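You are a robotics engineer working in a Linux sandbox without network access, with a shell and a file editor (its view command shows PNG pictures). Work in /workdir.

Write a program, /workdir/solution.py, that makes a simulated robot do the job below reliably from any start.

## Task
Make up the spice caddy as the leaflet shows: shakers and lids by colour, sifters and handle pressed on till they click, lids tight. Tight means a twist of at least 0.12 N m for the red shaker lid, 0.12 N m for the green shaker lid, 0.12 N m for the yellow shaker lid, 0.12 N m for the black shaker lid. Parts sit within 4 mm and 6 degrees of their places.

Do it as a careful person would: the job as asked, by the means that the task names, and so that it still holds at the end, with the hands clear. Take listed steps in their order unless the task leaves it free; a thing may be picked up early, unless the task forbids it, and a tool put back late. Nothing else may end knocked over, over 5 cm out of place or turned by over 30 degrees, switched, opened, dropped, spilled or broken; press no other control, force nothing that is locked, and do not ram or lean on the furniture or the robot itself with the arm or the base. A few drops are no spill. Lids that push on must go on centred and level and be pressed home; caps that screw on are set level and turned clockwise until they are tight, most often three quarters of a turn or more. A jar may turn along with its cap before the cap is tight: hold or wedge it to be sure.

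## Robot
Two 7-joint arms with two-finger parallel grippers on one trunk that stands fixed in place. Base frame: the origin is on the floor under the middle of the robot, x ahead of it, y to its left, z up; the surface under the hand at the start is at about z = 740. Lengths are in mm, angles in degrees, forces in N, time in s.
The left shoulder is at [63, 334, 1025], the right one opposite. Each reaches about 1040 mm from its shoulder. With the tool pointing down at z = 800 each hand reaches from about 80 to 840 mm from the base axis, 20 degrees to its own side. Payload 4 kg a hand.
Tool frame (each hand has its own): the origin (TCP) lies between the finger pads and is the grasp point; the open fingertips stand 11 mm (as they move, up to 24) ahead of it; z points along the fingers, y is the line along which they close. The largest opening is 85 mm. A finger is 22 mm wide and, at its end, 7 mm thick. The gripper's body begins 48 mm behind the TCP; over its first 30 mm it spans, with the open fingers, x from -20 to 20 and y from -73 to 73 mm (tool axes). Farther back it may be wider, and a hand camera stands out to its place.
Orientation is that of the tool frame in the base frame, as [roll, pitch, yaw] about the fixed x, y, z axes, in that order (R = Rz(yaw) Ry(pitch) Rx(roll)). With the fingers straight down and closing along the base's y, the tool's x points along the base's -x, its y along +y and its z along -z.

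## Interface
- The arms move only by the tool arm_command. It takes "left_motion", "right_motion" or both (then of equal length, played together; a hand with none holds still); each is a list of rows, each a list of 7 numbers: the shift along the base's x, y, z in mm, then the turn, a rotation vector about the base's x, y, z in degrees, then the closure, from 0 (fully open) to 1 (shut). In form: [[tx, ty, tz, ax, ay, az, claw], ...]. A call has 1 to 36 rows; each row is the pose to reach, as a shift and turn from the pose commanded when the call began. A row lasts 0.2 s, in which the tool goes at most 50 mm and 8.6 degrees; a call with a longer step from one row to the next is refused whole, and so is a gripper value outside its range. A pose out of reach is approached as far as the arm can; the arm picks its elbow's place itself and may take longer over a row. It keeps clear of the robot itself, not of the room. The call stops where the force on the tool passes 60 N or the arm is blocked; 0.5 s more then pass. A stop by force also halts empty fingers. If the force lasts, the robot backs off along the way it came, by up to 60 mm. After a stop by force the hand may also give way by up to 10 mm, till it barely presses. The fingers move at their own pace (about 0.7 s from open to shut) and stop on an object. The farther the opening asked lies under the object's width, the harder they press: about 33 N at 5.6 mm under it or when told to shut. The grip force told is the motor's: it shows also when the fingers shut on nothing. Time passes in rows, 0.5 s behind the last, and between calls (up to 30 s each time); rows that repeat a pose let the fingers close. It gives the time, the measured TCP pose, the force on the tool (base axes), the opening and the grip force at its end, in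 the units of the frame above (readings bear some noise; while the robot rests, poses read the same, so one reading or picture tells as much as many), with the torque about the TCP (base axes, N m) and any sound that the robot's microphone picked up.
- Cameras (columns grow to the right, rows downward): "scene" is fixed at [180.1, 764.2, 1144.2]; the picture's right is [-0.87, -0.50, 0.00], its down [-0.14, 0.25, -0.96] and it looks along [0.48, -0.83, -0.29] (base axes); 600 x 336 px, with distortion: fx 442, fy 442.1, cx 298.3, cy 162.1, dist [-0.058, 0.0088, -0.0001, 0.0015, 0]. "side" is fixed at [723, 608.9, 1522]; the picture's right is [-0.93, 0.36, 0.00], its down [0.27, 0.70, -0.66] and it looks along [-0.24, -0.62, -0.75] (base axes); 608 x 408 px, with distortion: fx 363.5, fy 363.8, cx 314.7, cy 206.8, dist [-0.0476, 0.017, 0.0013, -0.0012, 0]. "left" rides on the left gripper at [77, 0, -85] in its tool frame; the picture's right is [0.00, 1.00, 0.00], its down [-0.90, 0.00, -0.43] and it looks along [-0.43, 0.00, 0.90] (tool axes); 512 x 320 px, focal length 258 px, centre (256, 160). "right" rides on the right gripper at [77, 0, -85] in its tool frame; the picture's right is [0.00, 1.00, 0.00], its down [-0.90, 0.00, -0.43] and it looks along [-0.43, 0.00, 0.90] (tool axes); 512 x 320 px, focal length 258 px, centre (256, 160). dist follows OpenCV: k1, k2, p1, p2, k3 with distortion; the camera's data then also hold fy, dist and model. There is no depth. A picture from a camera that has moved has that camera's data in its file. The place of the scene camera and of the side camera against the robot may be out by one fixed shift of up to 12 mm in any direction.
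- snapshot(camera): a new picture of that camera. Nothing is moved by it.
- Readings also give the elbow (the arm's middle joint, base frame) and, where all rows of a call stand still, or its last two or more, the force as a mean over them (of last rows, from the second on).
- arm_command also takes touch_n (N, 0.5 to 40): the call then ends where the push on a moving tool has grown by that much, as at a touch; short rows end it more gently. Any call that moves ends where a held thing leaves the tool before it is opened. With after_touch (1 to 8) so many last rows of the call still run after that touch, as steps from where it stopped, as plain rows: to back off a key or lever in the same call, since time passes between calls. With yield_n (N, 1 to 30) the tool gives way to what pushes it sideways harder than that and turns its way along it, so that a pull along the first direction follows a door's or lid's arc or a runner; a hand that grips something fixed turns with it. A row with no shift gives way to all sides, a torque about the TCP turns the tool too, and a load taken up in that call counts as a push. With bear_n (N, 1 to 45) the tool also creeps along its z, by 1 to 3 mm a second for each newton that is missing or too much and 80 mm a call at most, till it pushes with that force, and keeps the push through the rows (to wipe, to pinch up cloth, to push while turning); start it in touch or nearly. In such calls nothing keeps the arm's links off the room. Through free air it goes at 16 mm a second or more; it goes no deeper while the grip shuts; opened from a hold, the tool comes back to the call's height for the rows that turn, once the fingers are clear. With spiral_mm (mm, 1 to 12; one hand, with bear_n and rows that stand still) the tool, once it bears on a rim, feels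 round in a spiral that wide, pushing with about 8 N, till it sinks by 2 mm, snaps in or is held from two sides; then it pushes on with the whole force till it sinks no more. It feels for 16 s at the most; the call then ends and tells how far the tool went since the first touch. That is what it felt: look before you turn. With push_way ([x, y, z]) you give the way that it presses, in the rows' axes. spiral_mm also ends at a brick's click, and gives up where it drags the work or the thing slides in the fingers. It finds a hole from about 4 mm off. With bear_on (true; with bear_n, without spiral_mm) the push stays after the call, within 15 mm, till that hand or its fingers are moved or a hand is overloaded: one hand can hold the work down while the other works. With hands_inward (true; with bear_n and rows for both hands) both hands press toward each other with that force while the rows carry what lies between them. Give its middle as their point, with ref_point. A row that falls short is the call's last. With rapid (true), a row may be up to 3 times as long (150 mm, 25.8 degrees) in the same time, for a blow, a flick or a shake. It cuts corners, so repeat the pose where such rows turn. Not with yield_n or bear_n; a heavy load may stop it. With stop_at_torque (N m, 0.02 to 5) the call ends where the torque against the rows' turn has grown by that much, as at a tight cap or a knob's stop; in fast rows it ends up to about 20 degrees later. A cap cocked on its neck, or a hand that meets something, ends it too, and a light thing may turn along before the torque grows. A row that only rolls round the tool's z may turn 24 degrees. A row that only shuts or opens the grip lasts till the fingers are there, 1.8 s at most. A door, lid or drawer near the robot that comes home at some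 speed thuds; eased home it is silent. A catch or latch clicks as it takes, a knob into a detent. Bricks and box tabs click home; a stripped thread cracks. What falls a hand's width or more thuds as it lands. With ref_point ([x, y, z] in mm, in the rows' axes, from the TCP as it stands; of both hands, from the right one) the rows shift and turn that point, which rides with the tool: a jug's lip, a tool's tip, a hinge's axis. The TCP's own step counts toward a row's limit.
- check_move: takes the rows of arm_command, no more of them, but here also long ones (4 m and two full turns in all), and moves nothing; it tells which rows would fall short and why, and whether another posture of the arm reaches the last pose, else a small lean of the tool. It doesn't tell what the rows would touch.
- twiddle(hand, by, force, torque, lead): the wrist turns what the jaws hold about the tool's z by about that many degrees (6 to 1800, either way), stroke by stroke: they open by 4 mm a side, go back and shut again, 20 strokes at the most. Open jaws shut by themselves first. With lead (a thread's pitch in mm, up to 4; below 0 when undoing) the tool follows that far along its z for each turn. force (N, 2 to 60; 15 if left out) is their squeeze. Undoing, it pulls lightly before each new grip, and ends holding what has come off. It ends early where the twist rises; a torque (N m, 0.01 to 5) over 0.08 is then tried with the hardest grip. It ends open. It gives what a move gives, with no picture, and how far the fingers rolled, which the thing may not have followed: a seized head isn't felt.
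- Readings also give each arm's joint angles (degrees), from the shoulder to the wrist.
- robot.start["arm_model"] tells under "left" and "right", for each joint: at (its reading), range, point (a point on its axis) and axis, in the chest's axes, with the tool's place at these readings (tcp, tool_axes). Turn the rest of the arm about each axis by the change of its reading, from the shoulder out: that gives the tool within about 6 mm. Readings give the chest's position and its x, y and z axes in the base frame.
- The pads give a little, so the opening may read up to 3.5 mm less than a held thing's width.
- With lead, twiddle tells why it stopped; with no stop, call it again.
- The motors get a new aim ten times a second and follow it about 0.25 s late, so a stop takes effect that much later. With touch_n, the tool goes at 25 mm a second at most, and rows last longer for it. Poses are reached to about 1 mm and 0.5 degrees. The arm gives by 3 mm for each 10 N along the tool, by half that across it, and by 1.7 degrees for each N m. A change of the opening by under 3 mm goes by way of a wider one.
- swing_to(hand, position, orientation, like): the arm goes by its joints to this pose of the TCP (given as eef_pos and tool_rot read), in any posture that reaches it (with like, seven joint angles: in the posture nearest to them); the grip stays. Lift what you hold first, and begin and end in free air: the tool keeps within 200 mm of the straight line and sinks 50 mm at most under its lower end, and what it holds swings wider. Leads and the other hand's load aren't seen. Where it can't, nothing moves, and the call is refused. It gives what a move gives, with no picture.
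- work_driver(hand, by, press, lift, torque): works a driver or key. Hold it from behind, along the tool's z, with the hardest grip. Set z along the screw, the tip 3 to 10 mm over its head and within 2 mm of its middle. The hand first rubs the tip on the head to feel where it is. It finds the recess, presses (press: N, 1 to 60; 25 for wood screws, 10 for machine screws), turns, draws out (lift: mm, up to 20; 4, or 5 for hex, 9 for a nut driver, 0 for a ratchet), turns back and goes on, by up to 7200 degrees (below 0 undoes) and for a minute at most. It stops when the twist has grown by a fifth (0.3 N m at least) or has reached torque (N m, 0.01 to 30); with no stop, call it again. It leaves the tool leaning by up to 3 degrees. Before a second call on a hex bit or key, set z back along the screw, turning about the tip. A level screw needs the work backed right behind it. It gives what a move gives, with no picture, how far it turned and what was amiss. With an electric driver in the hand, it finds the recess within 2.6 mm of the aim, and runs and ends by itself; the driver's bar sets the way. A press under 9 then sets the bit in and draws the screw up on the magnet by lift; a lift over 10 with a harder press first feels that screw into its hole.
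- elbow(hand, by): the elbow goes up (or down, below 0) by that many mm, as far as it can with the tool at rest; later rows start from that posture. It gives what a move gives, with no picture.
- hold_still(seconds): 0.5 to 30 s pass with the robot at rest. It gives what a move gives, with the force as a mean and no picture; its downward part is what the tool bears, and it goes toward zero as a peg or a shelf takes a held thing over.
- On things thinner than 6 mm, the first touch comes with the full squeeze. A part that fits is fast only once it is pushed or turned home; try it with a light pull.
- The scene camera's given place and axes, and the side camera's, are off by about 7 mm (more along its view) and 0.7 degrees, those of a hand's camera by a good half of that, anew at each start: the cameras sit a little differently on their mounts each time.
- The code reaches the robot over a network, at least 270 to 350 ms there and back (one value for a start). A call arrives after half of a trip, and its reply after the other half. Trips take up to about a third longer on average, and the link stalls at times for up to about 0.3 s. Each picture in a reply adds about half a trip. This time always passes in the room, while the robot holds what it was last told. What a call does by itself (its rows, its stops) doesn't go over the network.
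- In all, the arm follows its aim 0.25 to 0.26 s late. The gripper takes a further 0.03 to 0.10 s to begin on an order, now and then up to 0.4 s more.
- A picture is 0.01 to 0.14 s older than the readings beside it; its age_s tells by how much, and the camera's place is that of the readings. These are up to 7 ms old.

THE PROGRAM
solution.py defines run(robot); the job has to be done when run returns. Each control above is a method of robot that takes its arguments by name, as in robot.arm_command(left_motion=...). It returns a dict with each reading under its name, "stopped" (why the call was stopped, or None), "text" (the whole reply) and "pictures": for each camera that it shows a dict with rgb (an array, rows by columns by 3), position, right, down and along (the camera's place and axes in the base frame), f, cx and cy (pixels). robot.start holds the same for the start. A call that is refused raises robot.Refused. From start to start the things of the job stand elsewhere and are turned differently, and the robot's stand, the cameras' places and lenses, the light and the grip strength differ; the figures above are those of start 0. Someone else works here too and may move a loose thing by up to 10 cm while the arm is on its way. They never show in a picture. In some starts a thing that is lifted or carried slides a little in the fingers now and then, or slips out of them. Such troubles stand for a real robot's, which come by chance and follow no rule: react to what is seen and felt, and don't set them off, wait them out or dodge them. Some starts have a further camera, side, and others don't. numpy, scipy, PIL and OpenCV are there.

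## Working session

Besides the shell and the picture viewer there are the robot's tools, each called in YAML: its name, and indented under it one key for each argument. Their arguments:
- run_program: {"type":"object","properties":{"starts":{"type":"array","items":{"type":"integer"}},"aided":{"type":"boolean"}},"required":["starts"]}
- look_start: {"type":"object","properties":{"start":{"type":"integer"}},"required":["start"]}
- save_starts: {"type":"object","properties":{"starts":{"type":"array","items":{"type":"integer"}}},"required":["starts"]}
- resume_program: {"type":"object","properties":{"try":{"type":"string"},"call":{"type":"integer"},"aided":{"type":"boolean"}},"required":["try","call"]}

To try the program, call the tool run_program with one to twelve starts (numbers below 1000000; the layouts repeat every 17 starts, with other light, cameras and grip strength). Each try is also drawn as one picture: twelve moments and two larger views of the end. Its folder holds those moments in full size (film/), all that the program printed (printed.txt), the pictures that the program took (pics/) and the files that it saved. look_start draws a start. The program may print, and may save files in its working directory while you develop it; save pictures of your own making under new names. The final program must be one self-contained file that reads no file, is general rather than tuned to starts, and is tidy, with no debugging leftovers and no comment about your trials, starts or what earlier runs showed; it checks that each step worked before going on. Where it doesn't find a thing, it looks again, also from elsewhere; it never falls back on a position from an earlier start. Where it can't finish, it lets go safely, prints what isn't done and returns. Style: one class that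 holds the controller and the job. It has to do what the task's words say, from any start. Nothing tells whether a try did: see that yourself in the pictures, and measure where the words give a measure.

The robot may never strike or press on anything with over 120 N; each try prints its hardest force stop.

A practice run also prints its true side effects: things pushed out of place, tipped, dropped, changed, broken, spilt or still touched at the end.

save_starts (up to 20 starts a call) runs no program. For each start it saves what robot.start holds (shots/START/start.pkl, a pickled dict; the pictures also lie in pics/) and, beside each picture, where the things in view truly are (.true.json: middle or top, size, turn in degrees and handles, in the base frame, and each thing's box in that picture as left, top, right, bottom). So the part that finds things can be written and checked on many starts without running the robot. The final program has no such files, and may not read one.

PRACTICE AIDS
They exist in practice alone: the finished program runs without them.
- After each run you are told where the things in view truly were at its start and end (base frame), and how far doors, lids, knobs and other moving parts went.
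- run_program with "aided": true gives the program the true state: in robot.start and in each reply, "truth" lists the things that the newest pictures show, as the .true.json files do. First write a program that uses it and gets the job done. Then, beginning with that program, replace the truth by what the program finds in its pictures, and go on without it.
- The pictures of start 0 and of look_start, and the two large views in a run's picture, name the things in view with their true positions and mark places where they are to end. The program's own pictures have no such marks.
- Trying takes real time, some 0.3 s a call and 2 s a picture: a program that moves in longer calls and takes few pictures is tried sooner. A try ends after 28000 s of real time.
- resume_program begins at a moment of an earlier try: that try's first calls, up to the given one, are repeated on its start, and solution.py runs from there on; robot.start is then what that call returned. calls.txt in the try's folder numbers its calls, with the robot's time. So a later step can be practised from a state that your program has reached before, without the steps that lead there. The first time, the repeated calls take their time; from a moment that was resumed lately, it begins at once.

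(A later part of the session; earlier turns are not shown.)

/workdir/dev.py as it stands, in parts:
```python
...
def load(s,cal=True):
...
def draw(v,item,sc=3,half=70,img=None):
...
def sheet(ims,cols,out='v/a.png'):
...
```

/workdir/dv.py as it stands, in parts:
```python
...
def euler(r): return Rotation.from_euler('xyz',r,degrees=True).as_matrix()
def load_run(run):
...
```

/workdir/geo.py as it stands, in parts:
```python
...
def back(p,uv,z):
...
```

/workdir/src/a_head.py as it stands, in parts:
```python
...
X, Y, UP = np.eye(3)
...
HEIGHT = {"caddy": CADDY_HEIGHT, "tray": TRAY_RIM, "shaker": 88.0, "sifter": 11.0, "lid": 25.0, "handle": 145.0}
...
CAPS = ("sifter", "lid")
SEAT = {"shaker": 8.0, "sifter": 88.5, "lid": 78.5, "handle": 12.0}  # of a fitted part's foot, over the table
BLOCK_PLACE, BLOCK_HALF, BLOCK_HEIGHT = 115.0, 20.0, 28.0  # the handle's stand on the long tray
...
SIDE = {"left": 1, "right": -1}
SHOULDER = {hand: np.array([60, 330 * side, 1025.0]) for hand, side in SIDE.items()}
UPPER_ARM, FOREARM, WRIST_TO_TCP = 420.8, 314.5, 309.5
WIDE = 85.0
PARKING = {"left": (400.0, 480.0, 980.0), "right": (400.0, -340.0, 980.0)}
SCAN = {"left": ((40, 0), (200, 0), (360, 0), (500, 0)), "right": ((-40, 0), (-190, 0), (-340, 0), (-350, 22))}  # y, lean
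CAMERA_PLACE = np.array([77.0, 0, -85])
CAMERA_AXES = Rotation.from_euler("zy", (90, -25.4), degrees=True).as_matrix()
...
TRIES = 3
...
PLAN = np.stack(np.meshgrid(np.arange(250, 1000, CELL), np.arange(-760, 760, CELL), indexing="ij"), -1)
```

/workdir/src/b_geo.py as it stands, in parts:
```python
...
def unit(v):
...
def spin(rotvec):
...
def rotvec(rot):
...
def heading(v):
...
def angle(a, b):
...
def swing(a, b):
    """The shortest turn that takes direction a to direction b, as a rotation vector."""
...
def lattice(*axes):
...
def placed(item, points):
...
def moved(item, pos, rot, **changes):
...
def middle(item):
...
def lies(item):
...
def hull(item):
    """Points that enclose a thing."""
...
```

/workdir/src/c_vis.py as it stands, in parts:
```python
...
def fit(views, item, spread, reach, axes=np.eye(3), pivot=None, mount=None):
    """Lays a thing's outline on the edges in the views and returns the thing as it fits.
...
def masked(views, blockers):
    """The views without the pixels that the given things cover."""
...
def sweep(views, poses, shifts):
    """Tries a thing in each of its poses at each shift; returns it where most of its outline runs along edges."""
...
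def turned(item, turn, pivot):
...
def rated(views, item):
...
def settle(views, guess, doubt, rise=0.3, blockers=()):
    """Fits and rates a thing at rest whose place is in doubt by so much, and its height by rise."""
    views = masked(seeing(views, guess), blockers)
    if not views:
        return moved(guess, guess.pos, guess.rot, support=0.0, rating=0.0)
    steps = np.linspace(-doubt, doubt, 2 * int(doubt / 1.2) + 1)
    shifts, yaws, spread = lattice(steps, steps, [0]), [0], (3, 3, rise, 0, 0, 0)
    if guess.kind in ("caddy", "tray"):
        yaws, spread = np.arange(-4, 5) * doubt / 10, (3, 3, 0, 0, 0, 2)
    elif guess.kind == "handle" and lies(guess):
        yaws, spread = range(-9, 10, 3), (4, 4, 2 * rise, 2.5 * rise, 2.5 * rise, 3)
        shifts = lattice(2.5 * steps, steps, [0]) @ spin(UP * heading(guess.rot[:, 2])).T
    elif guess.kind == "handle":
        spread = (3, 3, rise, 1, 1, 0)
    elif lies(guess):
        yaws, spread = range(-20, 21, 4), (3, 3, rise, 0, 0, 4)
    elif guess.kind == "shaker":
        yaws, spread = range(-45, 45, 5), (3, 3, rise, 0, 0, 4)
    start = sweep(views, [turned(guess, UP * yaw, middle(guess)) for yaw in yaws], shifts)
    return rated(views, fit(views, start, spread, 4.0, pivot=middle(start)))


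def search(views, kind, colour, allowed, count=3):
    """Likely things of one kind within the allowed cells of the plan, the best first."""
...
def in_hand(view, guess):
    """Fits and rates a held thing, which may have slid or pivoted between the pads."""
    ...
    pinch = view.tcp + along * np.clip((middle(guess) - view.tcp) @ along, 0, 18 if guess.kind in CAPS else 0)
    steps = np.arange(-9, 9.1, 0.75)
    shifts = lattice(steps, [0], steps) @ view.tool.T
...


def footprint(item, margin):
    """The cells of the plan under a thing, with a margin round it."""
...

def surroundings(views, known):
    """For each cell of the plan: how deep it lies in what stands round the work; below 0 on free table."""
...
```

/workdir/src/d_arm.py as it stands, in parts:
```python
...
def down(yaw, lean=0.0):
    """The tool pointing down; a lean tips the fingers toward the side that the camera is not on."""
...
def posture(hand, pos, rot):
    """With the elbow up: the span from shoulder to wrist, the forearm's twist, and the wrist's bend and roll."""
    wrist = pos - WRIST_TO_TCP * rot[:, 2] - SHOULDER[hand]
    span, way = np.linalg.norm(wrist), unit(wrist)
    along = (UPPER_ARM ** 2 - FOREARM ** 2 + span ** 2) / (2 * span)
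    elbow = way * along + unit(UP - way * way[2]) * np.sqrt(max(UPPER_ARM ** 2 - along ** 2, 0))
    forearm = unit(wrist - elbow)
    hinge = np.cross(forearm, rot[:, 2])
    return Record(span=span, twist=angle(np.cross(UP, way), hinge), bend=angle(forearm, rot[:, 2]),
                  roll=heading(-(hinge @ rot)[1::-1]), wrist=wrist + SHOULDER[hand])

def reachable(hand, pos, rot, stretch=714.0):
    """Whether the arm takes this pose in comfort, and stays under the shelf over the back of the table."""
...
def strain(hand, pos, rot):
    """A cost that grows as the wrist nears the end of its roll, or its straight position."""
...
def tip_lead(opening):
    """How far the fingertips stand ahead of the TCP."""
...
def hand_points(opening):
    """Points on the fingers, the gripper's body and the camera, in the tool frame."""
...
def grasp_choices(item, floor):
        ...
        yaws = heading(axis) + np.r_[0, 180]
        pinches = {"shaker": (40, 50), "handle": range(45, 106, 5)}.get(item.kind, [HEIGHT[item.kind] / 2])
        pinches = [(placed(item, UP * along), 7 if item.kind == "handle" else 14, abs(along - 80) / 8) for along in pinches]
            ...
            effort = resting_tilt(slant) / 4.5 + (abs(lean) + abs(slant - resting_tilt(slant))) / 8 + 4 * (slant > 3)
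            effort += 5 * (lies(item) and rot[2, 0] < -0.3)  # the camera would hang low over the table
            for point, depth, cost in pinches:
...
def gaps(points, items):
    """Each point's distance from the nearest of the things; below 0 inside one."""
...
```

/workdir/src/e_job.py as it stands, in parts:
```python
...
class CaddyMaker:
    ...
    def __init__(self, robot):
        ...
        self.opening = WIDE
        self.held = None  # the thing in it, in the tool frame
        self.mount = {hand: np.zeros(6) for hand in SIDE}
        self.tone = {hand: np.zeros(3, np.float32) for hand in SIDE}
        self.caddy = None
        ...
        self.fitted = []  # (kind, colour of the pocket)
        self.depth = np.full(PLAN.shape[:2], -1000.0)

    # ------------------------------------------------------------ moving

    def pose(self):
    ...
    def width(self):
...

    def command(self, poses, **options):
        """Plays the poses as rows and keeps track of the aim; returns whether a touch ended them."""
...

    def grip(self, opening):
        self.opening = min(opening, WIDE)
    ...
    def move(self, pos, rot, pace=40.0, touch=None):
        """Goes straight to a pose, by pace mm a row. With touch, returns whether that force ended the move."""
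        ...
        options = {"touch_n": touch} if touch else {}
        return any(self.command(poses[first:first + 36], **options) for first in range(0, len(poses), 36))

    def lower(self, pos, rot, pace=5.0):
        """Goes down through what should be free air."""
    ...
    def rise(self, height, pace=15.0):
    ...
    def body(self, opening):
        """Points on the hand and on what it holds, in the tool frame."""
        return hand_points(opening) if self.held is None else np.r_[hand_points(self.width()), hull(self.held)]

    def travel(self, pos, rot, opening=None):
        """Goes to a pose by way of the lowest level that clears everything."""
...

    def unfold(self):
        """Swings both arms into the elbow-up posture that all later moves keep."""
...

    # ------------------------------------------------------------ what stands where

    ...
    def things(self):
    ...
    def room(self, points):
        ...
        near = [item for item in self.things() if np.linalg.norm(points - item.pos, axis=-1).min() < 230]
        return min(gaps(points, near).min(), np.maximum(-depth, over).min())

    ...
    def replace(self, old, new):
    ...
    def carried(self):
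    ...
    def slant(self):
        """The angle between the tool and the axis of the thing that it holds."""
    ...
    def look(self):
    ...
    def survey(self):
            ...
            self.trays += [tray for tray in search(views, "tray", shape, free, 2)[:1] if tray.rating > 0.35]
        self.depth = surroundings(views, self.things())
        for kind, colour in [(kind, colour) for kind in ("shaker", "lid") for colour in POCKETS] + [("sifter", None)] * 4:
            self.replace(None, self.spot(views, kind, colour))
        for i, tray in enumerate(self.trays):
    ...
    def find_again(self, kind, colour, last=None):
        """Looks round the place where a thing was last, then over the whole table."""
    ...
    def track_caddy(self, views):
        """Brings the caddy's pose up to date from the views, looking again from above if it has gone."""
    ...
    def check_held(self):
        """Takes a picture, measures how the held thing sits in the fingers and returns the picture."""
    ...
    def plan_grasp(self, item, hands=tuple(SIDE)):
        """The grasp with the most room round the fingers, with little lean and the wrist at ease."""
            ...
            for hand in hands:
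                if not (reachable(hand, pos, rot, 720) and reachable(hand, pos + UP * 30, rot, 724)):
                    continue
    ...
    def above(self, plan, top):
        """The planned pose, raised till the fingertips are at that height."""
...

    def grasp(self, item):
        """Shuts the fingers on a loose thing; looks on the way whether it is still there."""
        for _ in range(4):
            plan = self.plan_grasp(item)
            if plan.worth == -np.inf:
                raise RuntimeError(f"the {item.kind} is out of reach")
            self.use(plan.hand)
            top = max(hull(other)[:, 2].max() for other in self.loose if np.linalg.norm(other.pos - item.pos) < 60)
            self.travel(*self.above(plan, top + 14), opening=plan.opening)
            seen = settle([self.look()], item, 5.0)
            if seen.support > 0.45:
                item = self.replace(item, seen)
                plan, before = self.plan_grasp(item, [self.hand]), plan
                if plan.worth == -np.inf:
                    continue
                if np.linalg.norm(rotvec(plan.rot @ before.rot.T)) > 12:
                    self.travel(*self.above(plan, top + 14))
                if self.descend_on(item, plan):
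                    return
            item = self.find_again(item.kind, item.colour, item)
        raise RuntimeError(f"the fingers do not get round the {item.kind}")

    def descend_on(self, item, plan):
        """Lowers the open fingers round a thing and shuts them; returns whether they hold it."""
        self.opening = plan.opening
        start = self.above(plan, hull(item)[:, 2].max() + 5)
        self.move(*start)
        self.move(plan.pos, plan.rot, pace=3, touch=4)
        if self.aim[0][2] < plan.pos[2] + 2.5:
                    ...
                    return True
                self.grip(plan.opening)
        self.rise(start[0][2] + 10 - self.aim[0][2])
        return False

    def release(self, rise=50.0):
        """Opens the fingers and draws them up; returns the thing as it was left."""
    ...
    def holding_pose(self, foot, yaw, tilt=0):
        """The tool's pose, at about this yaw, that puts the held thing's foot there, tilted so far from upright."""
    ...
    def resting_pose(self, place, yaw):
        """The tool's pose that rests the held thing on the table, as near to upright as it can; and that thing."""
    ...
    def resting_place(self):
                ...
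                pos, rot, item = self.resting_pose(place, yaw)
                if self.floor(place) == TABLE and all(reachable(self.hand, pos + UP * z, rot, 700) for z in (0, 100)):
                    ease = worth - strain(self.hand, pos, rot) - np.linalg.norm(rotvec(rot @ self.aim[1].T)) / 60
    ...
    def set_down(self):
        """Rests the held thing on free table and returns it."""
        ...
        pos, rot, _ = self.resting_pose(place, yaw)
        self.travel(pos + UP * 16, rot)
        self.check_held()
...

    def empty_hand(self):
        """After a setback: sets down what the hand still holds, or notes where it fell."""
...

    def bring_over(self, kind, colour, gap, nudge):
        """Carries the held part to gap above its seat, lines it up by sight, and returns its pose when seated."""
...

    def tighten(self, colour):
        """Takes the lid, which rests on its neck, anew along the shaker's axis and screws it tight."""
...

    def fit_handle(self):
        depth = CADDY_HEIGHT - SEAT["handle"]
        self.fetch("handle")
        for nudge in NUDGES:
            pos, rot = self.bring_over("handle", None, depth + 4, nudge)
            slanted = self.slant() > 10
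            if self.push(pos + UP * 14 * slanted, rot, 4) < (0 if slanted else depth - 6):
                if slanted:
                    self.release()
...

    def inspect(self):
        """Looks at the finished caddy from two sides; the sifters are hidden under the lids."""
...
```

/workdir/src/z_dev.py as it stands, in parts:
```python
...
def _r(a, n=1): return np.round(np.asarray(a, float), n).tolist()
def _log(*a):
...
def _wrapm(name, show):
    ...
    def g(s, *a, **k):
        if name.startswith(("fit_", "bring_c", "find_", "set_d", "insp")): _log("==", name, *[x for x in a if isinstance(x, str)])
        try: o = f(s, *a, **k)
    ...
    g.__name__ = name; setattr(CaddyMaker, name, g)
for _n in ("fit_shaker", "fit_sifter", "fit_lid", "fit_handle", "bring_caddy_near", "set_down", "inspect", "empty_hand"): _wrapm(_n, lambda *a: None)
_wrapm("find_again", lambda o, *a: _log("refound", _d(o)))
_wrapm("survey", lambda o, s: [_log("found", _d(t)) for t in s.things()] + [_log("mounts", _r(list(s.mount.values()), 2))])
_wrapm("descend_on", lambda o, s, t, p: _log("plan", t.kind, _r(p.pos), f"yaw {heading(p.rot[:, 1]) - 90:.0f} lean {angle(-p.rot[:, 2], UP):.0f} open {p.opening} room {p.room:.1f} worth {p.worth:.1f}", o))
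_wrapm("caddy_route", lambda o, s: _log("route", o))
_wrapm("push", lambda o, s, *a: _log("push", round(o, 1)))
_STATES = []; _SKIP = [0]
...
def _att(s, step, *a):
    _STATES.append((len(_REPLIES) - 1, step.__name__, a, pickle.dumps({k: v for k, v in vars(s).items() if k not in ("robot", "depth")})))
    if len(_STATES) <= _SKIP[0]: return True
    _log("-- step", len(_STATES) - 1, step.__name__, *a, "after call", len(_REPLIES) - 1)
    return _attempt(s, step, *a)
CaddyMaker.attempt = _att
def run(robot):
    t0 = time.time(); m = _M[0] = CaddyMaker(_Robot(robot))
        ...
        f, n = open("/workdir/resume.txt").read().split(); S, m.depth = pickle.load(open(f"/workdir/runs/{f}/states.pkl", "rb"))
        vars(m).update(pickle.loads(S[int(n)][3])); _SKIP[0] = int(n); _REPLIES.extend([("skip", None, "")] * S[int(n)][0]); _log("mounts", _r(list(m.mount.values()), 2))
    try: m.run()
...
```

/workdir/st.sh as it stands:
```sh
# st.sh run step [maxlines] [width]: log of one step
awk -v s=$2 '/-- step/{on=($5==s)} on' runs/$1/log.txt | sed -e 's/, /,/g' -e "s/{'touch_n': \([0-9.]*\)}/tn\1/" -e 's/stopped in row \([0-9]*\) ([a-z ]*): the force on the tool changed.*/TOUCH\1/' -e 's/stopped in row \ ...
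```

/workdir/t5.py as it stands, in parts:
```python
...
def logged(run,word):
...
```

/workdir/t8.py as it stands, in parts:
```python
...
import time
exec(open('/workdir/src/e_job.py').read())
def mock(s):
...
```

```bash
cd /workdir && cat > rp.py <<'E'
import pickle,sys,numpy as np
R=pickle.load(open(f'runs/{sys.argv[1]}/replies.pkl','rb'))
for n in map(int,sys.argv[2:]):
    name,k,o=R[n-1]; h=k.get('hand') or ('left' if 'left_motion' in k else 'right'); other='left' if h=='right' else 'right'
    rows=k.get(h+'_motion'); print(n,name,{a:b for a,b in k.items() if 'motion' not in a},rows and (len(rows),np.round(rows[-1],1).tolist()))
    print('  ',' | '.join(l for l in o['text'].split('\n') if not l.startswith((other,'chest',h+'_joint',h+'_elbow')))[:900])
E
python3 rp.py 009_start37 212 213 286; sh st.sh 009_start34 15 30 150
```

```text
212 arm_command {'touch_n': 20} (23, [-0.0, -0.1, -20.7, -0.0, 0.0, -0.0, 1.0])
   t: 523.3 | right_eef_pos: [582.1, -37.0, 851.6] | right_tool_rot: [179.8, 2.4, 120.5] | right_contact_force: [-3.5, -1.4, 15.6] | right_mean force: [-4.09, -1.83, 15.73] | right_ft_torque: [0.1, 0.39, 0.03] | right_grip_width: 38.0 | right_grasp_force: 42.9 | right joints allow a turn about the tool's z of: [290.0, -120.0] | heard: snap
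213 arm_command {} (2, [0.0, 0.0, 0.0, 0.0, 0.0, 0.0, 0.4])
   t: 525.6 | right_eef_pos: [581.8, -36.9, 851.8] | right_tool_rot: [180.0, 2.0, 120.5] | right_contact_force: [0.1, 0.3, 0.7] | right_mean force: [-0.24, 0.22, 0.29] | right_ft_torque: [0.0, -0.01, -0.02] | right_grip_width: 48.7 | right_grasp_force: 0.0 | right joints allow a turn about the tool's z of: [290.0, -120.0]
286 arm_command {'touch_n': 5} (32, [-0.1, -0.0, -29.7, -0.0, 0.0, -0.0, 1.0])
   t: 789.9 | right_eef_pos: [576.3, -44.0, 856.4] | right_tool_rot: [179.9, -0.1, 114.8] | right_contact_force: [0.2, -0.3, 0.2] | right_ft_torque: [0.01, -0.01, 0.0] | right_grip_width: 46.9 | right_grasp_force: 42.8 | right joints allow a turn about the tool's z of: [290.0, -120.0] | stopped in row 20 (right hand): the force on the tool changed by as much as was asked; the commanded pose now lies on the row's line, as far along as the tool got
300 -- step 15 fit_handle after call 299
300 == fit_handle
301 r [493.6,-73.5,928.2] [180,0,-25] F [0,1,0] w 69.9 
302 r [644.3,-464,927] [180,0,-15] F [0,1,0] w 47.6 
303 settle handle None [644.7,-465.2,748] z[0.001,0,1] y-0.0 s0.98 r0.66 ERR[-0.2,-0.2,1.5] tilt 0/0 d [-0.5,-1.3,0] 0.0
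304 r [644.9,-464.1,918.6] [180,0,-15] F [1,0,0] w 47.6 
305 r [645.2,-464.5,886.3] [180,0,-15] F [0,1,0] w 47.6 tn4
306 settle handle None [645.4,-465,748.2] z[-0.002,0,1] y-0.0 s0.98 r0.63 ERR[0.2,0,1.7] tilt 0/0 d [0.6,0.2,0.2] -0.0
307 r [645.5,-464.4,886.6] [180,0,-15] F [0,0,0] w 29.9 
307 plan handle [644.8,-465.2,885.8] yaw -195 lean 0 open 48.0 room 9.3 worth 15.0 True
308 r [645.4,-466,914.5] [180,0,-15] F [0,0,-1] w 29.4 
309 in_hand handle None [645.4,-466.5,776.4] z[0,0.003,1] y165.1 s0.96 r0.60 ERR[0.4,-0.2,0.9] tilt 0/0 tool [0.1,0.2,138.1] d [0.1,0.2,-0.3] [-0.1,-0
310 r [645.9,-466.8,990.5] [180,0,-15] F [-1,0,0] w 29.4 
311 r [451.8,-23.4,991.7] [-180,0,43] F [0,0,-1] w 29.4 
312 r [451.2,-25.7,951.8] [-180,0,43] F [-1,0,0] w 29.4 
313 r [450.3,-25.3,925.9] [-180,0,43] F [-1,0,0] w 29.4 tn6
314 in_hand handle None [450.7,-25,788] z[-0.002,-0.002,1] y-137.4 s0.88 r0.36 ERR[0.6,-0.2,1.5] tilt 0/0 tool [0.3,0.3,137.9] d [0.2,0.1,-0.2] [0,0,0
314 settle caddy None [451.8,-23.3,740] z[0,0,1] y-5.1 s0.86 r0.48 ERR[-0.2,-0.3,0] tilt 0/0 d [0.7,1.3,0] -2.5
315 r [451.5,-22.7,916.5] [-180,0,40] F [0,-1,0] w 29.4 tn6
316 r [451.8,-22.8,892.5] [-180,0,40] F [2,2,-1] w 29.4 tn4 heard: snap TOUCH27
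316 push 2.6
317 r [451.9,-22.7,892.5] [-180,-1,40] F [-4,-3,23] w 29.4 tn25
317 !! the right hand fell short of its aim
317 == set_down
318 r [449.8,-22.5,976.6] [-180,0,40] F [0,0,-13] w 29.4 
318 !! the right hand fell short of its aim
318 == set_down
319 r [451.4,-24.6,992.4] [-180,0,40] F [0,0,-12] w 29.4 
320 r [379.2,-240.6,993.2] [-180,0,30] F [0,0,-11] w 29.4 
321 r [381,-240.8,918.5] [-180,0,30] F [0,0,-12] w 29.4 
```

```bash
cd /workdir && python3 ih.py 009 | grep in_hand | grep -v "^47\|^37 4\|^50 [34]" | cut -c1-130; grep -n "push\|heard" runs/009_start42/log.txt | sed -n '5,40p' | cut -c1-120 | grep push | awk '{printf "%s:%s ", $2,$4}'
```

```text
34 122 in_hand shaker yellow s 0.85 err [0.5, -0.2, 0.5] tilt 0/0 d [-0.4, 0.2, 6.9] [-0.0, -0.4, 0.0]
34 176 in_hand sifter None s 0.99 err [0.5, 0.6, 1.0] tilt 3/1 d [1.5, -0.2, -1.8] [0.0, 2.8, 0.0]
34 336 in_hand handle None s 0.46 err [-3.7, -1.2, -12.6] tilt 0/0 d [0.6, 0.7, -0.3] [-0.0, -0.0, -0.0]
34 341 in_hand handle None s 0.56 err [-2.5, -2.3, -12.0] tilt 0/1 d [1.2, -0.4, -0.4] [0.0, 0.1, -0.0]
34 351 in_hand handle None s 0.55 err [-0.8, -2.7, -12.4] tilt 0/0 d [-0.9, 0.2, -0.2] [0.0, -0.3, 0.0]
36 176 in_hand sifter None s 0.94 err [1.0, 0.7, 1.5] tilt 3/1 d [1.9, 0.1, -2.1] [0.0, 3.1, 0.0]
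37 176 in_hand sifter None s 0.97 err [0.6, 1.2, 2.0] tilt 3/1 d [1.9, 0.0, -2.1] [-0.0, 3.1, 0.0]
38 192 in_hand sifter None s 0.96 err [0.4, -0.2, 2.0] tilt 3/0 d [1.2, 0.2, -1.6] [0.0, 2.9, -0.0]
39 358 in_hand handle None s 0.57 err [-2.7, -1.9, -12.6] tilt 1/0 d [0.7, -0.0, 0.2] [0.1, -0.3, 0.0]
39 363 in_hand handle None s 0.45 err [-1.6, -2.5, -12.3] tilt 0/1 d [0.7, 0.0, -0.7] [0.0, 0.4, 0.0]
39 373 in_hand handle None s 0.44 err [-1.6, -2.9, -12.5] tilt 1/0 d [-1.4, -0.4, 0.1] [0.1, -1.0, 0.0]
42 114 in_hand shaker green s 0.8 err [0.0, -0.2, 0.2] tilt 0/0 d [-0.1, -0.1, 4.5] [-0.0, -0.1, -0.0]
42 130 in_hand shaker yellow s 0.85 err [-0.1, 0.0, 0.9] tilt 0/1 d [0.1, 0.3, 4.7] [-0.0, -0.0, 0.0]
42 166 in_hand sifter None s 0.8 err [-0.4, -1.1, 0.9] tilt 0/0 d [0.3, 0.2, -4.5] [0.0, -0.2, -0.0]
42 240 in_hand sifter None s 0.96 err [-0.1, 0.1, -0.5] tilt 0/0 d [0.6, -0.0, -4.5] [-0.0, -0.4, -0.0]
42 245 in_hand sifter None s 1.0 err [0.8, -0.4, -0.3] tilt 9/8 d [-1.3, 0.0, -0.4] [0.0, -8.8, 0.0]
42 401 in_hand handle None s 0.43 err [-4.6, -2.5, -12.4] tilt 2/0 d [1.0, 0.2, -0.3] [-0.0, 0.5, -0.0]
42 404 in_hand handle None s 0.5 err [-3.1, -4.0, -11.0] tilt 3/1 d [6.3, -0.6, -1.4] [0.1, 2.7, -0.0]
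42 414 in_hand handle None s 0.76 err [-0.2, -0.1, -0.3] tilt 0/1 d [4.9, -0.1, -10.5] [-0.0, -0.3, -0.0]
44 414 in_hand handle None s 0.56 err [-3.4, -3.1, -11.9] tilt 1/0 d [0.3, 0.6, -0.6] [0.0, 0.2, -0.0]
44 417 in_hand handle None s 0.62 err [-4.5, -4.6, -8.7] tilt 6/1 d [7.1, -0.3, -4.1] [0.0, 5.9, 0.0]
44 426 in_hand handle None s 0.72 err [-0.4, -0.4, -1.2] tilt 0/1 d [10.4, -0.7, -7.8] [-0.0, 0.2, -0.0]
49 121 in_hand shaker yellow s 0.63 err [1.3, 0.1, 10.0] tilt 7/0 d [-3.2, -0.1, 8.0] [-0.0, -6.6, 0.0]
50 156 in_hand shaker yellow s 0.67 err [-0.2, -0.6, -0.5] tilt 0/0 d [-0.0, 0.2, 2.8] [0.0, -0.0, -0.0]
('in_hand', 'shaker') 81 sup [0.65 0.73 0.85] err [0.4 0.7 0.8]
('in_hand', 'sifter') 83 sup [0.73 0.78 0.88] err [0.6 1.  1.3]
('in_hand', 'lid') 117 sup [0.78 0.84 0.92] err [0.6 1.  1.2]
('in_hand', 'handle') 51 sup [0.27 0.44 0.77] err [1.  4.6 5.4]
150:0.6 168:1.5 173:1.6 178:1.5 183:1.8 206:0.2 225:-0.3 242:2.2 247:2.2 271:-0.5 288:-0.1 305:4.2 324:4.2 343:4.4 362:3.6 382:3.3 
```

```bash
cd /workdir && python3 - <<'E'
import pickle,glob
n=0
for r in sorted(glob.glob('runs/*/replies.pkl')):
    if '009_' in r: continue
    try: R=pickle.load(open(r,'rb'))
    except Exception as e: continue
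    for i,x in enumerate(R):
        if isinstance(x[1],dict) and 'spiral_mm' in x[1] and n<4:
            n+=1; print(r,i,{a:b for a,b in x[1].items() if 'motion' not in a},x[2]['stopped'],[l for l in x[2]['text'].split('\n') if not l.startswith(('chest','left_j','right_j'))][-4:])
E
grep -l spiral runs/*/log.txt runs/*/printed.txt runs/*/solution.py 2>/dev/null | head; grep -h "spiral" runs/*/log.txt runs/*/printed.txt | head -5 | cut -c1-400; python3 rp.py 009_start37 2 | cut -c1-600
```

```text
runs/005_start15/printed.txt
runs/005_start15/solution.py
spiral r 266.2 [604.1, 12.0, 908.6] [179.3, -0.3, 79.9] F [0.7, -1.0, 7.9] T [-0.01, -0.13, 0.03] J [30, 52, -6, 50, 5, 77, 45] w 29.7 36.0 ['the right tool went since the first touch: [-1.0, 1.0, -3.2]']
2 swing_to {'hand': 'right', 'position': [430, -320, 980], 'orientation': [180, 0, 90], 'like': [0, 20, 0, 100, 0, 60, 90]} None
   t: 4.1 | right_eef_pos: [430.1, -320.6, 980.5] | right_tool_rot: [180.0, 0.0, 90.1] | right_contact_force: [0.7, -0.2, 0.9] | right_ft_torque: [-0.03, -0.03, 0.03] | right_grip_width: 85.4 | right_grasp_force: 0.0
```

```bash
cd /workdir && cp -r src src_v2 && python3 - <<'E'
import re
def sub(f,a,b,n=1):
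    s=open(f).read(); assert s.count(a)==n,(f,a,s.count(a)); open(f,'w').write(s.replace(a,b))
def between(f,a,b,new):
    s=open(f).read(); i=s.index(a); j=s.index(b,i); open(f,'w').write(s[:i]+new+s[j:])
A,C,D,J='src/a_head.py','src/c_vis.py','src/d_arm.py','src/e_job.py'
sub(A,'"handle": 12.0}','"handle": 14.0}')
between(A,'NUDGES','TRIES','''# How a part goes in: (height over its seat where it is still free, height where it has gone in, push).
FITS = {"shaker": (30, 4, 6), "sifter": (11, 4, 20), "lid": (25, 7, 5), "handle": (24, 12, 5)}
SLIDE = 20.0  # room left under a carried thing, which may slide in the fingers
''')
sub(A,'CAMERA_PLACE =','''HANDOVER = np.array([580.0, 0, 975])
# Joint angles, from the shoulder out, with the fingers pointing down and with the fingers pointing ahead.
REACHING_DOWN, REACHING_AHEAD = [0, 20, 0, 100, 0, 60, 90], [32, 51, 0, 132, 0, -93, 0]
CAMERA_PLACE =''')
between(C,'    steps = np.arange(-9, 9.1, 0.75)','def footprint','''    shifts = lattice(np.arange(-6, 6.1, 0.75), [0], np.arange(-9, 27.1, 0.75)) @ view.tool.T
    start = sweep([view], [turned(guess, closing * pitch, pinch) for pitch in range(-12, 13, 3)], shifts)
    kept = fit([view], guess, (0.3, 0.6, 0.1, 0.1, 0.1, 0.2), 3.0, view.tool, pinch)
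    slid = fit([view], start, (1.5, 0.6, 1.0, 0.2, 1.0, 0.2), 4.0, view.tool, pinch)
    return rated([view], slid if slid.support > kept.support + 0.12 else kept)


''')
sub(C,'spread = (3, 3, rise, 1, 1, 0)','spread = (3, 3, max(rise, 1), 1, 1, 0)')
sub(D,'''    """With the elbow up: the span from shoulder to wrist, the forearm's twist, and the wrist's bend and roll."""''',
'''    """With the elbow up: the span from shoulder to wrist, the forearm's twist, and the wrist's bend and roll.

    The elbow's place is given as it swings out when the arm undoes that twist.
    """''')
sub(D,'''    elbow = way * along + unit(UP - way * way[2]) * np.sqrt(max(UPPER_ARM ** 2 - along ** 2, 0))
''','''    across = np.sqrt(max(UPPER_ARM ** 2 - along ** 2, 0))
    elbow, swung = (way * along + unit(up - way * (way @ up)) * across for up in (UP, -rot[:, 2]))
''')
sub(D,'wrist=wrist + SHOULDER[hand])','wrist=wrist + SHOULDER[hand], elbow=swung + SHOULDER[hand])')
sub(D,'range(45, 106, 5)','range(45, 86, 5)')
sub(D,'''            effort += 5 * (lies''','''            if item.kind == "handle" and lies(item):
                effort = abs(slant - 90) / 2  # the other hand will take it over
            effort += 5 * (lies''')

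sub(J,'''        self.held = None  # the thing in it, in the tool frame
''','''        self.held = None  # the thing in it, in the tool frame
        self.clicked = False
''')
sub(J,'''        self.depth = np.full(PLAN.shape[:2], -1000.0)
''','''        self.depth = np.full(PLAN.shape[:2], -1000.0)
        self.wall = -np.inf  # y of the wall at the table's right end
''')
between(J,'    def command(','    def grip(','''    def force(self):
        return np.linalg.norm(self.state[f"{self.hand}_contact_force"])

    def command(self, poses, **options):
        """Plays the poses as rows and keeps track of the aim; returns whether a touch ended them."""
        start, facing = self.aim
        rows = [np.r_[pos - start, rotvec(rot @ facing.T), 1 - self.opening / WIDE].tolist() for pos, rot in poses]
        self.state = self.robot.arm_command(**{f"{self.hand}_motion": rows}, **options)
        self.clicked |= "heard: snap" in self.state["text"]
        stopped = self.state["stopped"] or ""
        touched = "as was asked" in stopped
        (pos, rot), (here, now) = poses[-1], self.pose()
        if touched:
            way = unit(pos - start)
            pos = start + way * ((here - start) @ way)
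        astray = np.linalg.norm(here - pos) > 4 + self.force()
        trust = 1.0 if astray or "bear_n" in options or (stopped and not touched) else 0.15 * (self.force() < 4)
        self.aim = pos + trust * (here - pos), spin(trust * rotvec(now @ rot.T)) @ rot
        if stopped and not touched:
            raise RuntimeError(f"the {self.hand} hand {stopped}")
        return touched

''')
sub(J,'''        return any(self.command(poses[first:first + 36], **options) for first in range(0, len(poses), 36))
''','''        touched = any(self.command(poses[first:first + 36], **options) for first in range(0, len(poses), 36))
        if not touched and np.linalg.norm(self.aim[0] - pos) > 15:
            raise RuntimeError(f"the {self.hand} hand fell short of its aim")
        return touched
''')
sub(J,'''        return hand_points(opening) if self.held is None else np.r_[hand_points(self.width()), hull(self.held)]
''','''        if self.held is None:
            return hand_points(opening)
        return np.r_[hand_points(self.width()), hull(self.held), hull(self.held) + UP * SLIDE]
''')
between(J,'    def unfold(','    # ------------------------------------------------------------ what stands','''    def swing_to(self, pos, rot, joints):
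        """Goes to a pose by the joints, in the posture nearest to the given one."""
        turn = Rotation.from_matrix(rot).as_euler("xyz", degrees=True)
        self.state = self.robot.swing_to(hand=self.hand, position=pos.tolist(), orientation=turn.tolist(), like=joints)
        self.aim = self.pose()
        if self.state["stopped"]:
            raise RuntimeError(f"the {self.hand} hand {self.state['stopped']}")

    def swing_home(self):
        """Brings the arm into the elbow-up posture that the straight moves keep."""
        self.swing_to(np.array([430.0, 320 * SIDE[self.hand], 980]), down(90 * SIDE[self.hand]), REACHING_DOWN)

    def unfold(self):
        for hand in ("right", "left"):
            self.switch(hand)
            self.swing_home()

    def park(self):
        self.travel(np.array(PARKING[self.hand]), down(90 * SIDE[self.hand]), opening=WIDE)

    def switch(self, hand, held=None):
        """Goes on with that hand, and leaves the other one as it is."""
        self.hand, self.held = hand, held
        self.aim, self.opening = self.pose(), WIDE if held is None else 0

    def use(self, hand):
        if hand != self.hand:
            self.park()
            self.switch(hand)

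    def can_take(self, hand, pos, rot, stretch):
        """Whether the arm reaches a pose without coming near the wall."""
        arm = posture(hand, pos, rot)
        return min(arm.elbow[1], arm.wrist[1]) > self.wall + 70 and reachable(hand, pos, rot, stretch)

''')
sub(J,'return min(gaps(points, near).min(), np.maximum(-depth, over).min())','return min(gaps(points, near).min(), np.maximum(-depth, over).min(), points[..., 1].min() - self.wall)')
sub(J,'''        self.depth = surroundings(views, self.things())
''','''        self.depth = surroundings(views, self.things())
        self.wall = np.median(PLAN[0, (self.depth[80:180] < 0).argmax(1), 1])
''')
sub(J,'if not (reachable(hand, pos, rot, 720) and reachable(hand, pos + UP * 30, rot, 724)):','if not (self.can_take(hand, pos, rot, 720) and reachable(hand, pos + UP * 30, rot, 724)):')
sub(J,'all(reachable(self.hand, pos + UP * z, rot, 700) for z in (0, 100))','all(self.can_take(self.hand, pos + UP * z, rot, 700) for z in (0, 100))')
between(J,'    def grasp(self','    def descend_on','''    def grasp(self, item):
        """Shuts the fingers of the hand that is best placed on a loose thing, following it if it has been moved."""
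        for _ in range(4):
            plan = self.plan_grasp(item)
            if plan.worth == -np.inf:
                raise RuntimeError(f"the {item.kind} is out of reach")
            self.use(plan.hand)
            item = self.approach(item, plan)
            if self.held is not None:
                return
            item = self.find_again(item.kind, item.colour, item)
        raise RuntimeError(f"the fingers do not get round the {item.kind}")

    def approach(self, item, plan):
        """Goes over a loose thing, looks, and takes it if it is still there; returns it as it was last seen."""
        top = max(hull(other)[:, 2].max() for other in self.loose if np.linalg.norm(other.pos - item.pos) < 60)
        self.travel(*self.above(plan, top + 14), opening=plan.opening)
        seen = settle([self.look()], item, 5.0)
        if seen.support > 0.45:
            item = self.replace(item, seen)
            better = self.plan_grasp(item, [self.hand])
            if better.worth > -np.inf:
                if np.linalg.norm(rotvec(better.rot @ plan.rot.T)) > 12:
                    self.travel(*self.above(better, top + 14))
                self.descend_on(item, better)
        return item

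''')
sub(J,'''and shuts them; returns whether they hold it."""''','''and shuts them; if they do not hold it, draws them back."""''')
sub(J,'''                    return True
                self.grip(plan.opening)
        self.rise(start[0][2] + 10 - self.aim[0][2])
        return False
''','''                    return
                self.grip(plan.opening)
        self.rise(start[0][2] + 10 - self.aim[0][2])
''')
between(J,'        self.travel(pos + UP * 16, rot)','    def empty_hand','''        self.travel(pos + UP * (SLIDE + 12), rot)
        self.check_held()
        pos, rot, item = self.resting_pose(place, yaw)
        self.move(pos + UP * (SLIDE + 8), rot)
        if not self.move(pos + UP * 5, rot, pace=3, touch=3):
            self.move(pos - UP * 10, rot, pace=1, touch=3)
        self.release()
        return self.replace(None, item)

    def hand_over(self):
        """Holds a handle that was taken lying upright, for the other hand to take it by the knob."""
        giver, taker = sorted(SIDE, key=lambda hand: hand != self.hand)
        ahead, upward = unit((HANDOVER - SHOULDER[giver]) * (1, 1, 0)), UP * np.sign(self.held.rot[0, 2])
        rot = np.c_[upward, np.cross(ahead, upward), ahead]
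        self.travel(np.array([480.0, 220 * SIDE[giver], HANDOVER[2]]), self.aim[1])
        try:
            self.swing_to(HANDOVER, spin(swing(rot @ self.held.rot[:, 2], UP)) @ rot, REACHING_AHEAD)
            self.check_held()
        except (RuntimeError, self.robot.Refused):
            self.swing_home()
            raise
        given, item = self.held, self.replace(None, self.carried())
        self.switch(taker)
        try:
            item = self.approach(item, self.plan_grasp(item, [taker]))
            if self.held is None:
                raise RuntimeError("the other hand does not get hold of the handle")
            taken, given = self.held, None
            self.switch(giver)
            self.grip(50)
            self.switch(taker, taken)
            self.move(self.aim[0] + ahead * 40, self.aim[1], pace=10)
        finally:
            self.replace(item, None)
            self.move(np.array([520.0, 250 * SIDE[taker], self.aim[0][2]]), self.aim[1])
            taken = self.held
            self.switch(giver, given)
            self.swing_home()
            if given is None:
                self.switch(taker, taken)

    def fetch(self, kind, colour=None):
        """Brings a thing into a hand, fit to be put in; one that sits at a slant is set down and taken anew."""
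        known = [item for item in self.loose if (item.kind, item.colour) == (kind, colour)]
        item = max(known or [self.find_again(kind, colour)], key=lambda item: self.plan_grasp(item).worth)
        for _ in range(5):
            self.grasp(item)
            self.rise(28, pace=8)
            self.check_held()
            if kind == "handle" and self.slant() > 60:
                self.hand_over()
            if self.slant() < (20 if kind == "handle" else 5):
                return
            item = self.set_down()
        raise RuntimeError(f"the {kind} does not come upright")

''')
between(J,'    def bring_over(','    def tighten(','''    def bring_over(self, kind, colour):
        """Carries the held part over its seat, lines it up by sight, and returns the tool's pose for the seat."""
        def aim(yaw):
            return self.holding_pose(seat.pos, heading(seat.rot[:, 0]) + yaw)

        def worth(yaw):
            pos, rot = aim(yaw)
            inward = unit(self.caddy.pos - pos)[:2] @ rot[:2, 0]
            room = self.room(pos + hand_points(self.width() + 10) @ rot.T + UP * free / 2)
            out_of_reach = not reachable(self.hand, pos + hover, rot, 722)
            return min(room, 6) + 3 * inward - strain(self.hand, pos, rot) - 100 * out_of_reach

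        free = FITS[kind][0]
        hover, seat = UP * (free + SLIDE + 5), self.seat(kind, colour)
        for _ in range(4):
            yaw = max(range(0, 360, 90 if kind == "shaker" else 15), key=worth)
            pos, rot = aim(yaw)
            self.travel(pos + hover, rot)
            view = self.check_held()
            self.track_caddy([view])
            seat = self.seat(kind, colour)
            if np.linalg.norm((aim(yaw)[0] - self.aim[0])[:2]) < 8:
                if kind == "lid":
                    seat.pos += self.play(masked([view], [self.carried()]), colour)
                pos, rot = aim(yaw)
                self.lower(pos + UP * free, rot, pace=3)
                return pos, rot
        raise RuntimeError("the caddy does not keep still")

    def play(self, views, colour):
        """How far a shaker stands off the middle of its pocket, as its sifter shows."""
        seat = self.seat("sifter", colour)
        found = fit(views, seat, (1, 1, 0.1, 0, 0, 0), 4.0)
        return (found.pos - seat.pos) * (1, 1, 0) * (found.support > 0.3)

    def push(self, pos, rot, force):
        """Goes down toward a pose, and past it, till the tool bears with so much force."""
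        self.move(pos - UP * (3 + force / 3), rot, pace=1, touch=force)

    def insert(self, kind, colour):
        """Puts the held part in, feeling round for the way where it catches; returns the tool's pose for the seat."""
        def entered():
            return self.clicked or self.pose()[0][2] < pos[2] + home

        free, home, force = FITS[kind]
        self.clicked = False
        for _ in range(TRIES):
            pos, rot = self.bring_over(kind, colour)
            self.push(pos, rot, force)
            for _ in range(2):
                if not entered():
                    self.command([self.aim] * 2, bear_n=force, spiral_mm=3)
            if entered():
                return pos, rot
            self.rise(pos[2] + free + 8 - self.aim[0][2], pace=6)
        raise RuntimeError(f"the {kind} does not go in")

    def press_home(self, kind, colour):
        """Lets go of a part that has gone in; if it has not clicked, presses on its top with the fingertips."""
        seat = self.seat(kind, colour)
        pos = placed(seat, UP * (HEIGHT[kind] + tip_lead(0)))
        self.release(rise=60)
        if not self.clicked:
            self.travel(pos + UP * 15, down(heading(self.aim[1][:, 1]) - 90), opening=4)
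            self.push(pos - UP * 10, self.aim[1], 28)
            self.rise(40, pace=8)
        if not self.clicked:
            self.replace(None, moved(seat, seat.pos + UP * 2, seat.rot))
            raise RuntimeError(f"the {kind} does not click")
        self.fitted.append((kind, colour))

    def fit_shaker(self, colour):
        self.fetch("shaker", colour)
        self.insert("shaker", colour)
        self.release(rise=60)
        self.fitted.append(("shaker", colour))

    def fit_sifter(self, colour):
        self.fetch("sifter")
        self.insert("sifter", colour)
        self.press_home("sifter", colour)

    def fit_lid(self, colour):
        self.fetch("lid", colour)
        self.insert("lid", colour)
        self.tighten(colour)

''')
between(J,'    def fit_handle(','    def inspect(','''    def fit_handle(self):
        self.fetch("handle")
        pos, rot = self.insert("handle", None)
        if not self.clicked:
            self.push(pos, rot, 20)
        self.press_home("handle", None)

''')
Z='src/z_dev.py'
sub(Z,'''room {p.room:.1f} worth {p.worth:.1f}", o))''','''room {p.room:.1f} worth {p.worth:.1f}", s.held is not None))''')
sub(Z,'''_wrapm("push", lambda o, s, *a: _log("push", round(o, 1)))''','''_wrapm("push", lambda o, s, p, *a: _log("push", round(s.pose()[0][2] - p[2], 1)))
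_wrapm("play", lambda o, s, *a: _log("play", _r(o)))''')
sub(Z,'"set_down", "inspect"','"set_down", "hand_over", "inspect"')
sub(Z,'"set_d", "insp"','"set_d", "insp", "hand_"')
sub(Z,'''_SKIP[0] = int(n);''','''m.wall = np.median(PLAN[0, (m.depth[80:180] < 0).argmax(1), 1]); _SKIP[0] = int(n);''')
E
sh build.sh; cat > t9.py <<'E'
from t5 import *
import collections,time
S=collections.defaultdict(list)
for run in sorted(r[5:] for r in glob.glob('runs/009*')):
    V,R=load_run(run); L=[l for l in open(f'runs/{run}/log.txt') if ' in_hand ' in l]
    for l,(n,h) in zip(L,logged(run,'in_hand')):
        v=V[n]; m=re.search(r'ERR(\[.*?\]) tilt \d+/(\d+) tool .* d (\[.*?\]) (\[.*?\])',l)
        if not m or (h.kind=='handle' and (lies(h) or angle(h.rot[:,2],-v.tool[:,2])>20)): continue
        e,d,r=(np.array(ast.literal_eval(m[i])) for i in (1,3,4)); true=middle(h)-e
        g=moved(h,h.pos-v.tool@d,spin(-v.tool@r)@h.rot)
        if R[n-3][0]=='arm_command' and R[n-3][2][v.hand+'_grip_width']>8 and R[n-4][0]!='snapshot' and h.kind=='sifter' and last[0]==run and n-last[1]<5: g=moved(h,v.tcp+v.tool@last[2],v.tool@last[3])
        t0=time.time(); f=in_hand(v,g); e2=middle(f)-true; last=(run,n,(f.pos-v.tcp)@v.tool,v.tool.T@f.rot)
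        S[h.kind].append((np.hypot(*e[:2]),np.hypot(*e2[:2]),abs(e[2]),abs(e2[2]),f.support,time.time()-t0))
        if abs(e2).max()>1.7 or abs(angle(f.rot[:,2],-v.tool[:,2]))>2: print(run[9:],n,h.kind,e,e2.round(1),round(f.support,2),round(angle(f.rot[:,2],-v.tool[:,2]),1))
for k,a in S.items(): print(k,np.percentile(a,[5,50,95],0).round(2).T.tolist())
E
python3 t9.py
```

```text
1476 solution.py
34 176 sifter [0.5 0.6 1. ] [0.5 0.6 1. ] 0.99 3.2
34 224 lid [-0.3 -0.2  0. ] [-0.1 -0.4  0.3] 0.96 2.1
34 336 handle [ -3.7  -1.2 -12.6] [ -4.   -1.4 -12.9] 0.43 0.5
34 341 handle [ -2.5  -2.3 -12. ] [-2.3 -2.3 -2.5] 0.53 3.5
34 351 handle [ -0.8  -2.7 -12.4] [ -0.6  -2.5 -12.6] 0.52 0.5
36 176 sifter [1.  0.7 1.5] [0.7 0.4 1. ] 0.97 3.0
36 190 sifter [-0.9 -0.2 -0.2] [ 0.2 -0.   1.2] 0.9 2.5
37 176 sifter [0.6 1.2 2. ] [0.6 1.2 2. ] 0.97 3.9
37 190 sifter [-0.2 -0.4  0.1] [ 0.7 -0.2  1.4] 0.96 2.8
38 158 sifter [-0.3 -0.4  0.1] [ 0.9 -0.1  1.7] 0.94 2.6
38 192 sifter [ 0.4 -0.2  2. ] [ 0.5 -0.2  2. ] 0.96 3.0
38 195 sifter [-0.2 -0.7  1.3] [-0.2 -0.7  1.3] 0.85 3.0
38 263 lid [ 0.1 -0.3 -0. ] [ 0.1 -0.3  0.1] 0.89 8.2
38 266 lid [-0.6 -0.3 -0.3] [-0.6 -0.4 -0.4] 0.86 8.0
39 247 lid [-0.3 -0.3 -0.4] [-0.1 -0.2 -0.1] 0.86 7.9
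39 250 lid [-0.3 -0.3 -0.2] [-0.4 -0.4 -0.3] 0.88 7.9
39 358 handle [ -2.7  -1.9 -12.6] [ -3.7  -2.1 -12.4] 0.46 0.4
39 363 handle [ -1.6  -2.5 -12.3] [-0.8 -1.5 -3.2] 0.54 2.4
39 373 handle [ -1.6  -2.9 -12.5] [ -2.9  -5.4 -12.2] 0.56 2.3
42 245 sifter [ 0.8 -0.4 -0.3] [ 0.8 -0.4 -0.3] 1.0 8.9
42 253 sifter [-0.4 -0.5  0.2] [-0.2 -0.5 -0.2] 1.0 8.9
42 357 lid [-0.5  0.1 -0.2] [-0.   0.2  0.4] 0.93 2.0
42 401 handle [ -4.6  -2.5 -12.4] [ -4.9  -2.8 -12.7] 0.45 1.7
42 404 handle [ -3.1  -4.  -11. ] [-1.3 -1.7 -3.2] 0.54 4.9
42 414 handle [-0.2 -0.1 -0.3] [-0.2 -0.1 -0.3] 0.73 4.7
44 160 sifter [-0.7  0.3 -0.4] [-0.1 -0.3 -1.4] 0.89 2.3
44 191 sifter [-0.7  0.5 -0.4] [-0.7 -0.2 -1.4] 0.85 2.8
44 234 lid [ 0.8  0.6 -0.2] [ 0.7  0.5 -0.2] 0.65 8.1
44 239 lid [0.9 0.4 1.2] [0.7 0.4 0.9] 0.82 8.4
44 414 handle [ -3.4  -3.1 -11.9] [ -3.5  -3.2 -12.5] 0.52 1.2
44 417 handle [-4.5 -4.6 -8.7] [-4.1 -4.3 -8. ] 0.64 7.0
44 426 handle [-0.4 -0.4 -1.2] [ -5.  -10.5  -7.6] 0.28 7.3
47 192 sifter [-0.5  0.   1. ] [-0.5 -0.   1. ] 0.98 2.6
50 102 shaker [ 0.1 -0.2 -0.6] [-0.1 -2.1 -1.7] 0.64 50.3
50 105 shaker [-0.  -0.4 -0.1] [-0.  -0.  -0.1] 0.59 48.2
50 193 sifter [-0.2 -0.8 -0.4] [ 0.4 -1.3 -1.4] 0.83 2.1
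shaker [[0.2, 0.41, 0.73], [0.15, 0.43, 0.83], [0.0, 0.4, 0.9], [0.01, 0.31, 0.99], [0.69, 0.82, 0.93], [0.07, 0.07, 0.08]]
sifter [[0.14, 0.64, 1.11], [0.19, 0.63, 1.24], [0.1, 0.4, 1.59], [0.09, 0.39, 1.42], [0.72, 0.87, 1.0], [0.05, 0.06, 0.06]]
lid [[0.21, 0.6, 1.15], [0.18, 0.58, 1.04], [0.0, 0.3, 0.92], [0.01, 0.3, 0.88], [0.78, 0.9, 1.0], [0.07, 0.07, 0.08]]
handle [[0.3, 0.7, 5.21], [0.25, 0.83, 6.11], [0.32, 1.4, 12.58], [0.23, 1.35, 12.66], [0.43, 0.69, 0.97], [0.14, 0.15, 0.16]]
```

```bash
cd /workdir && cat > t9.py <<'E'
from t5 import *
ims=[]
for run,n in (('009_start34',176),('009_start37',176),('009_start38',158),('009_start44',160)):
    V,R=load_run(run); s=[t for m,t in logged(run,'settle') if m==n-3][0]; v0=V[n-3]; v=V[n]
    o=R[n-3][2]; tcp=np.array(o[v.hand+'_eef_pos']); tool=euler(o[v.hand+'_tool_rot'])
    g=moved(s,v.tcp+v.tool@(((s.pos-tcp)@tool)*(1,0,1)),v.tool@tool.T@s.rot)
    k=fit([v], g, (0.3, 0.6, 0.1, 0.1, 0.1, 0.2), 3.0, v.tool); print(k.support)
    ims+=[draw(v0,s,3,52),draw(v,k,3,52)]
sheet(ims,4)
E
python3 t9.py
```

```text
Traceback (most recent call last):
  File "/workdir/t9.py", line 4, in <module>
    V,R=load_run(run); s=[t for m,t in logged(run,'settle') if m==n-3][0]; v0=V[n-3]; v=V[n]
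                         ~~~~~~~~~~~~~~~~~~~~~~~~~~~~~~~~~~~~~~~~~~~~~^^^
IndexError: list index out of range
```

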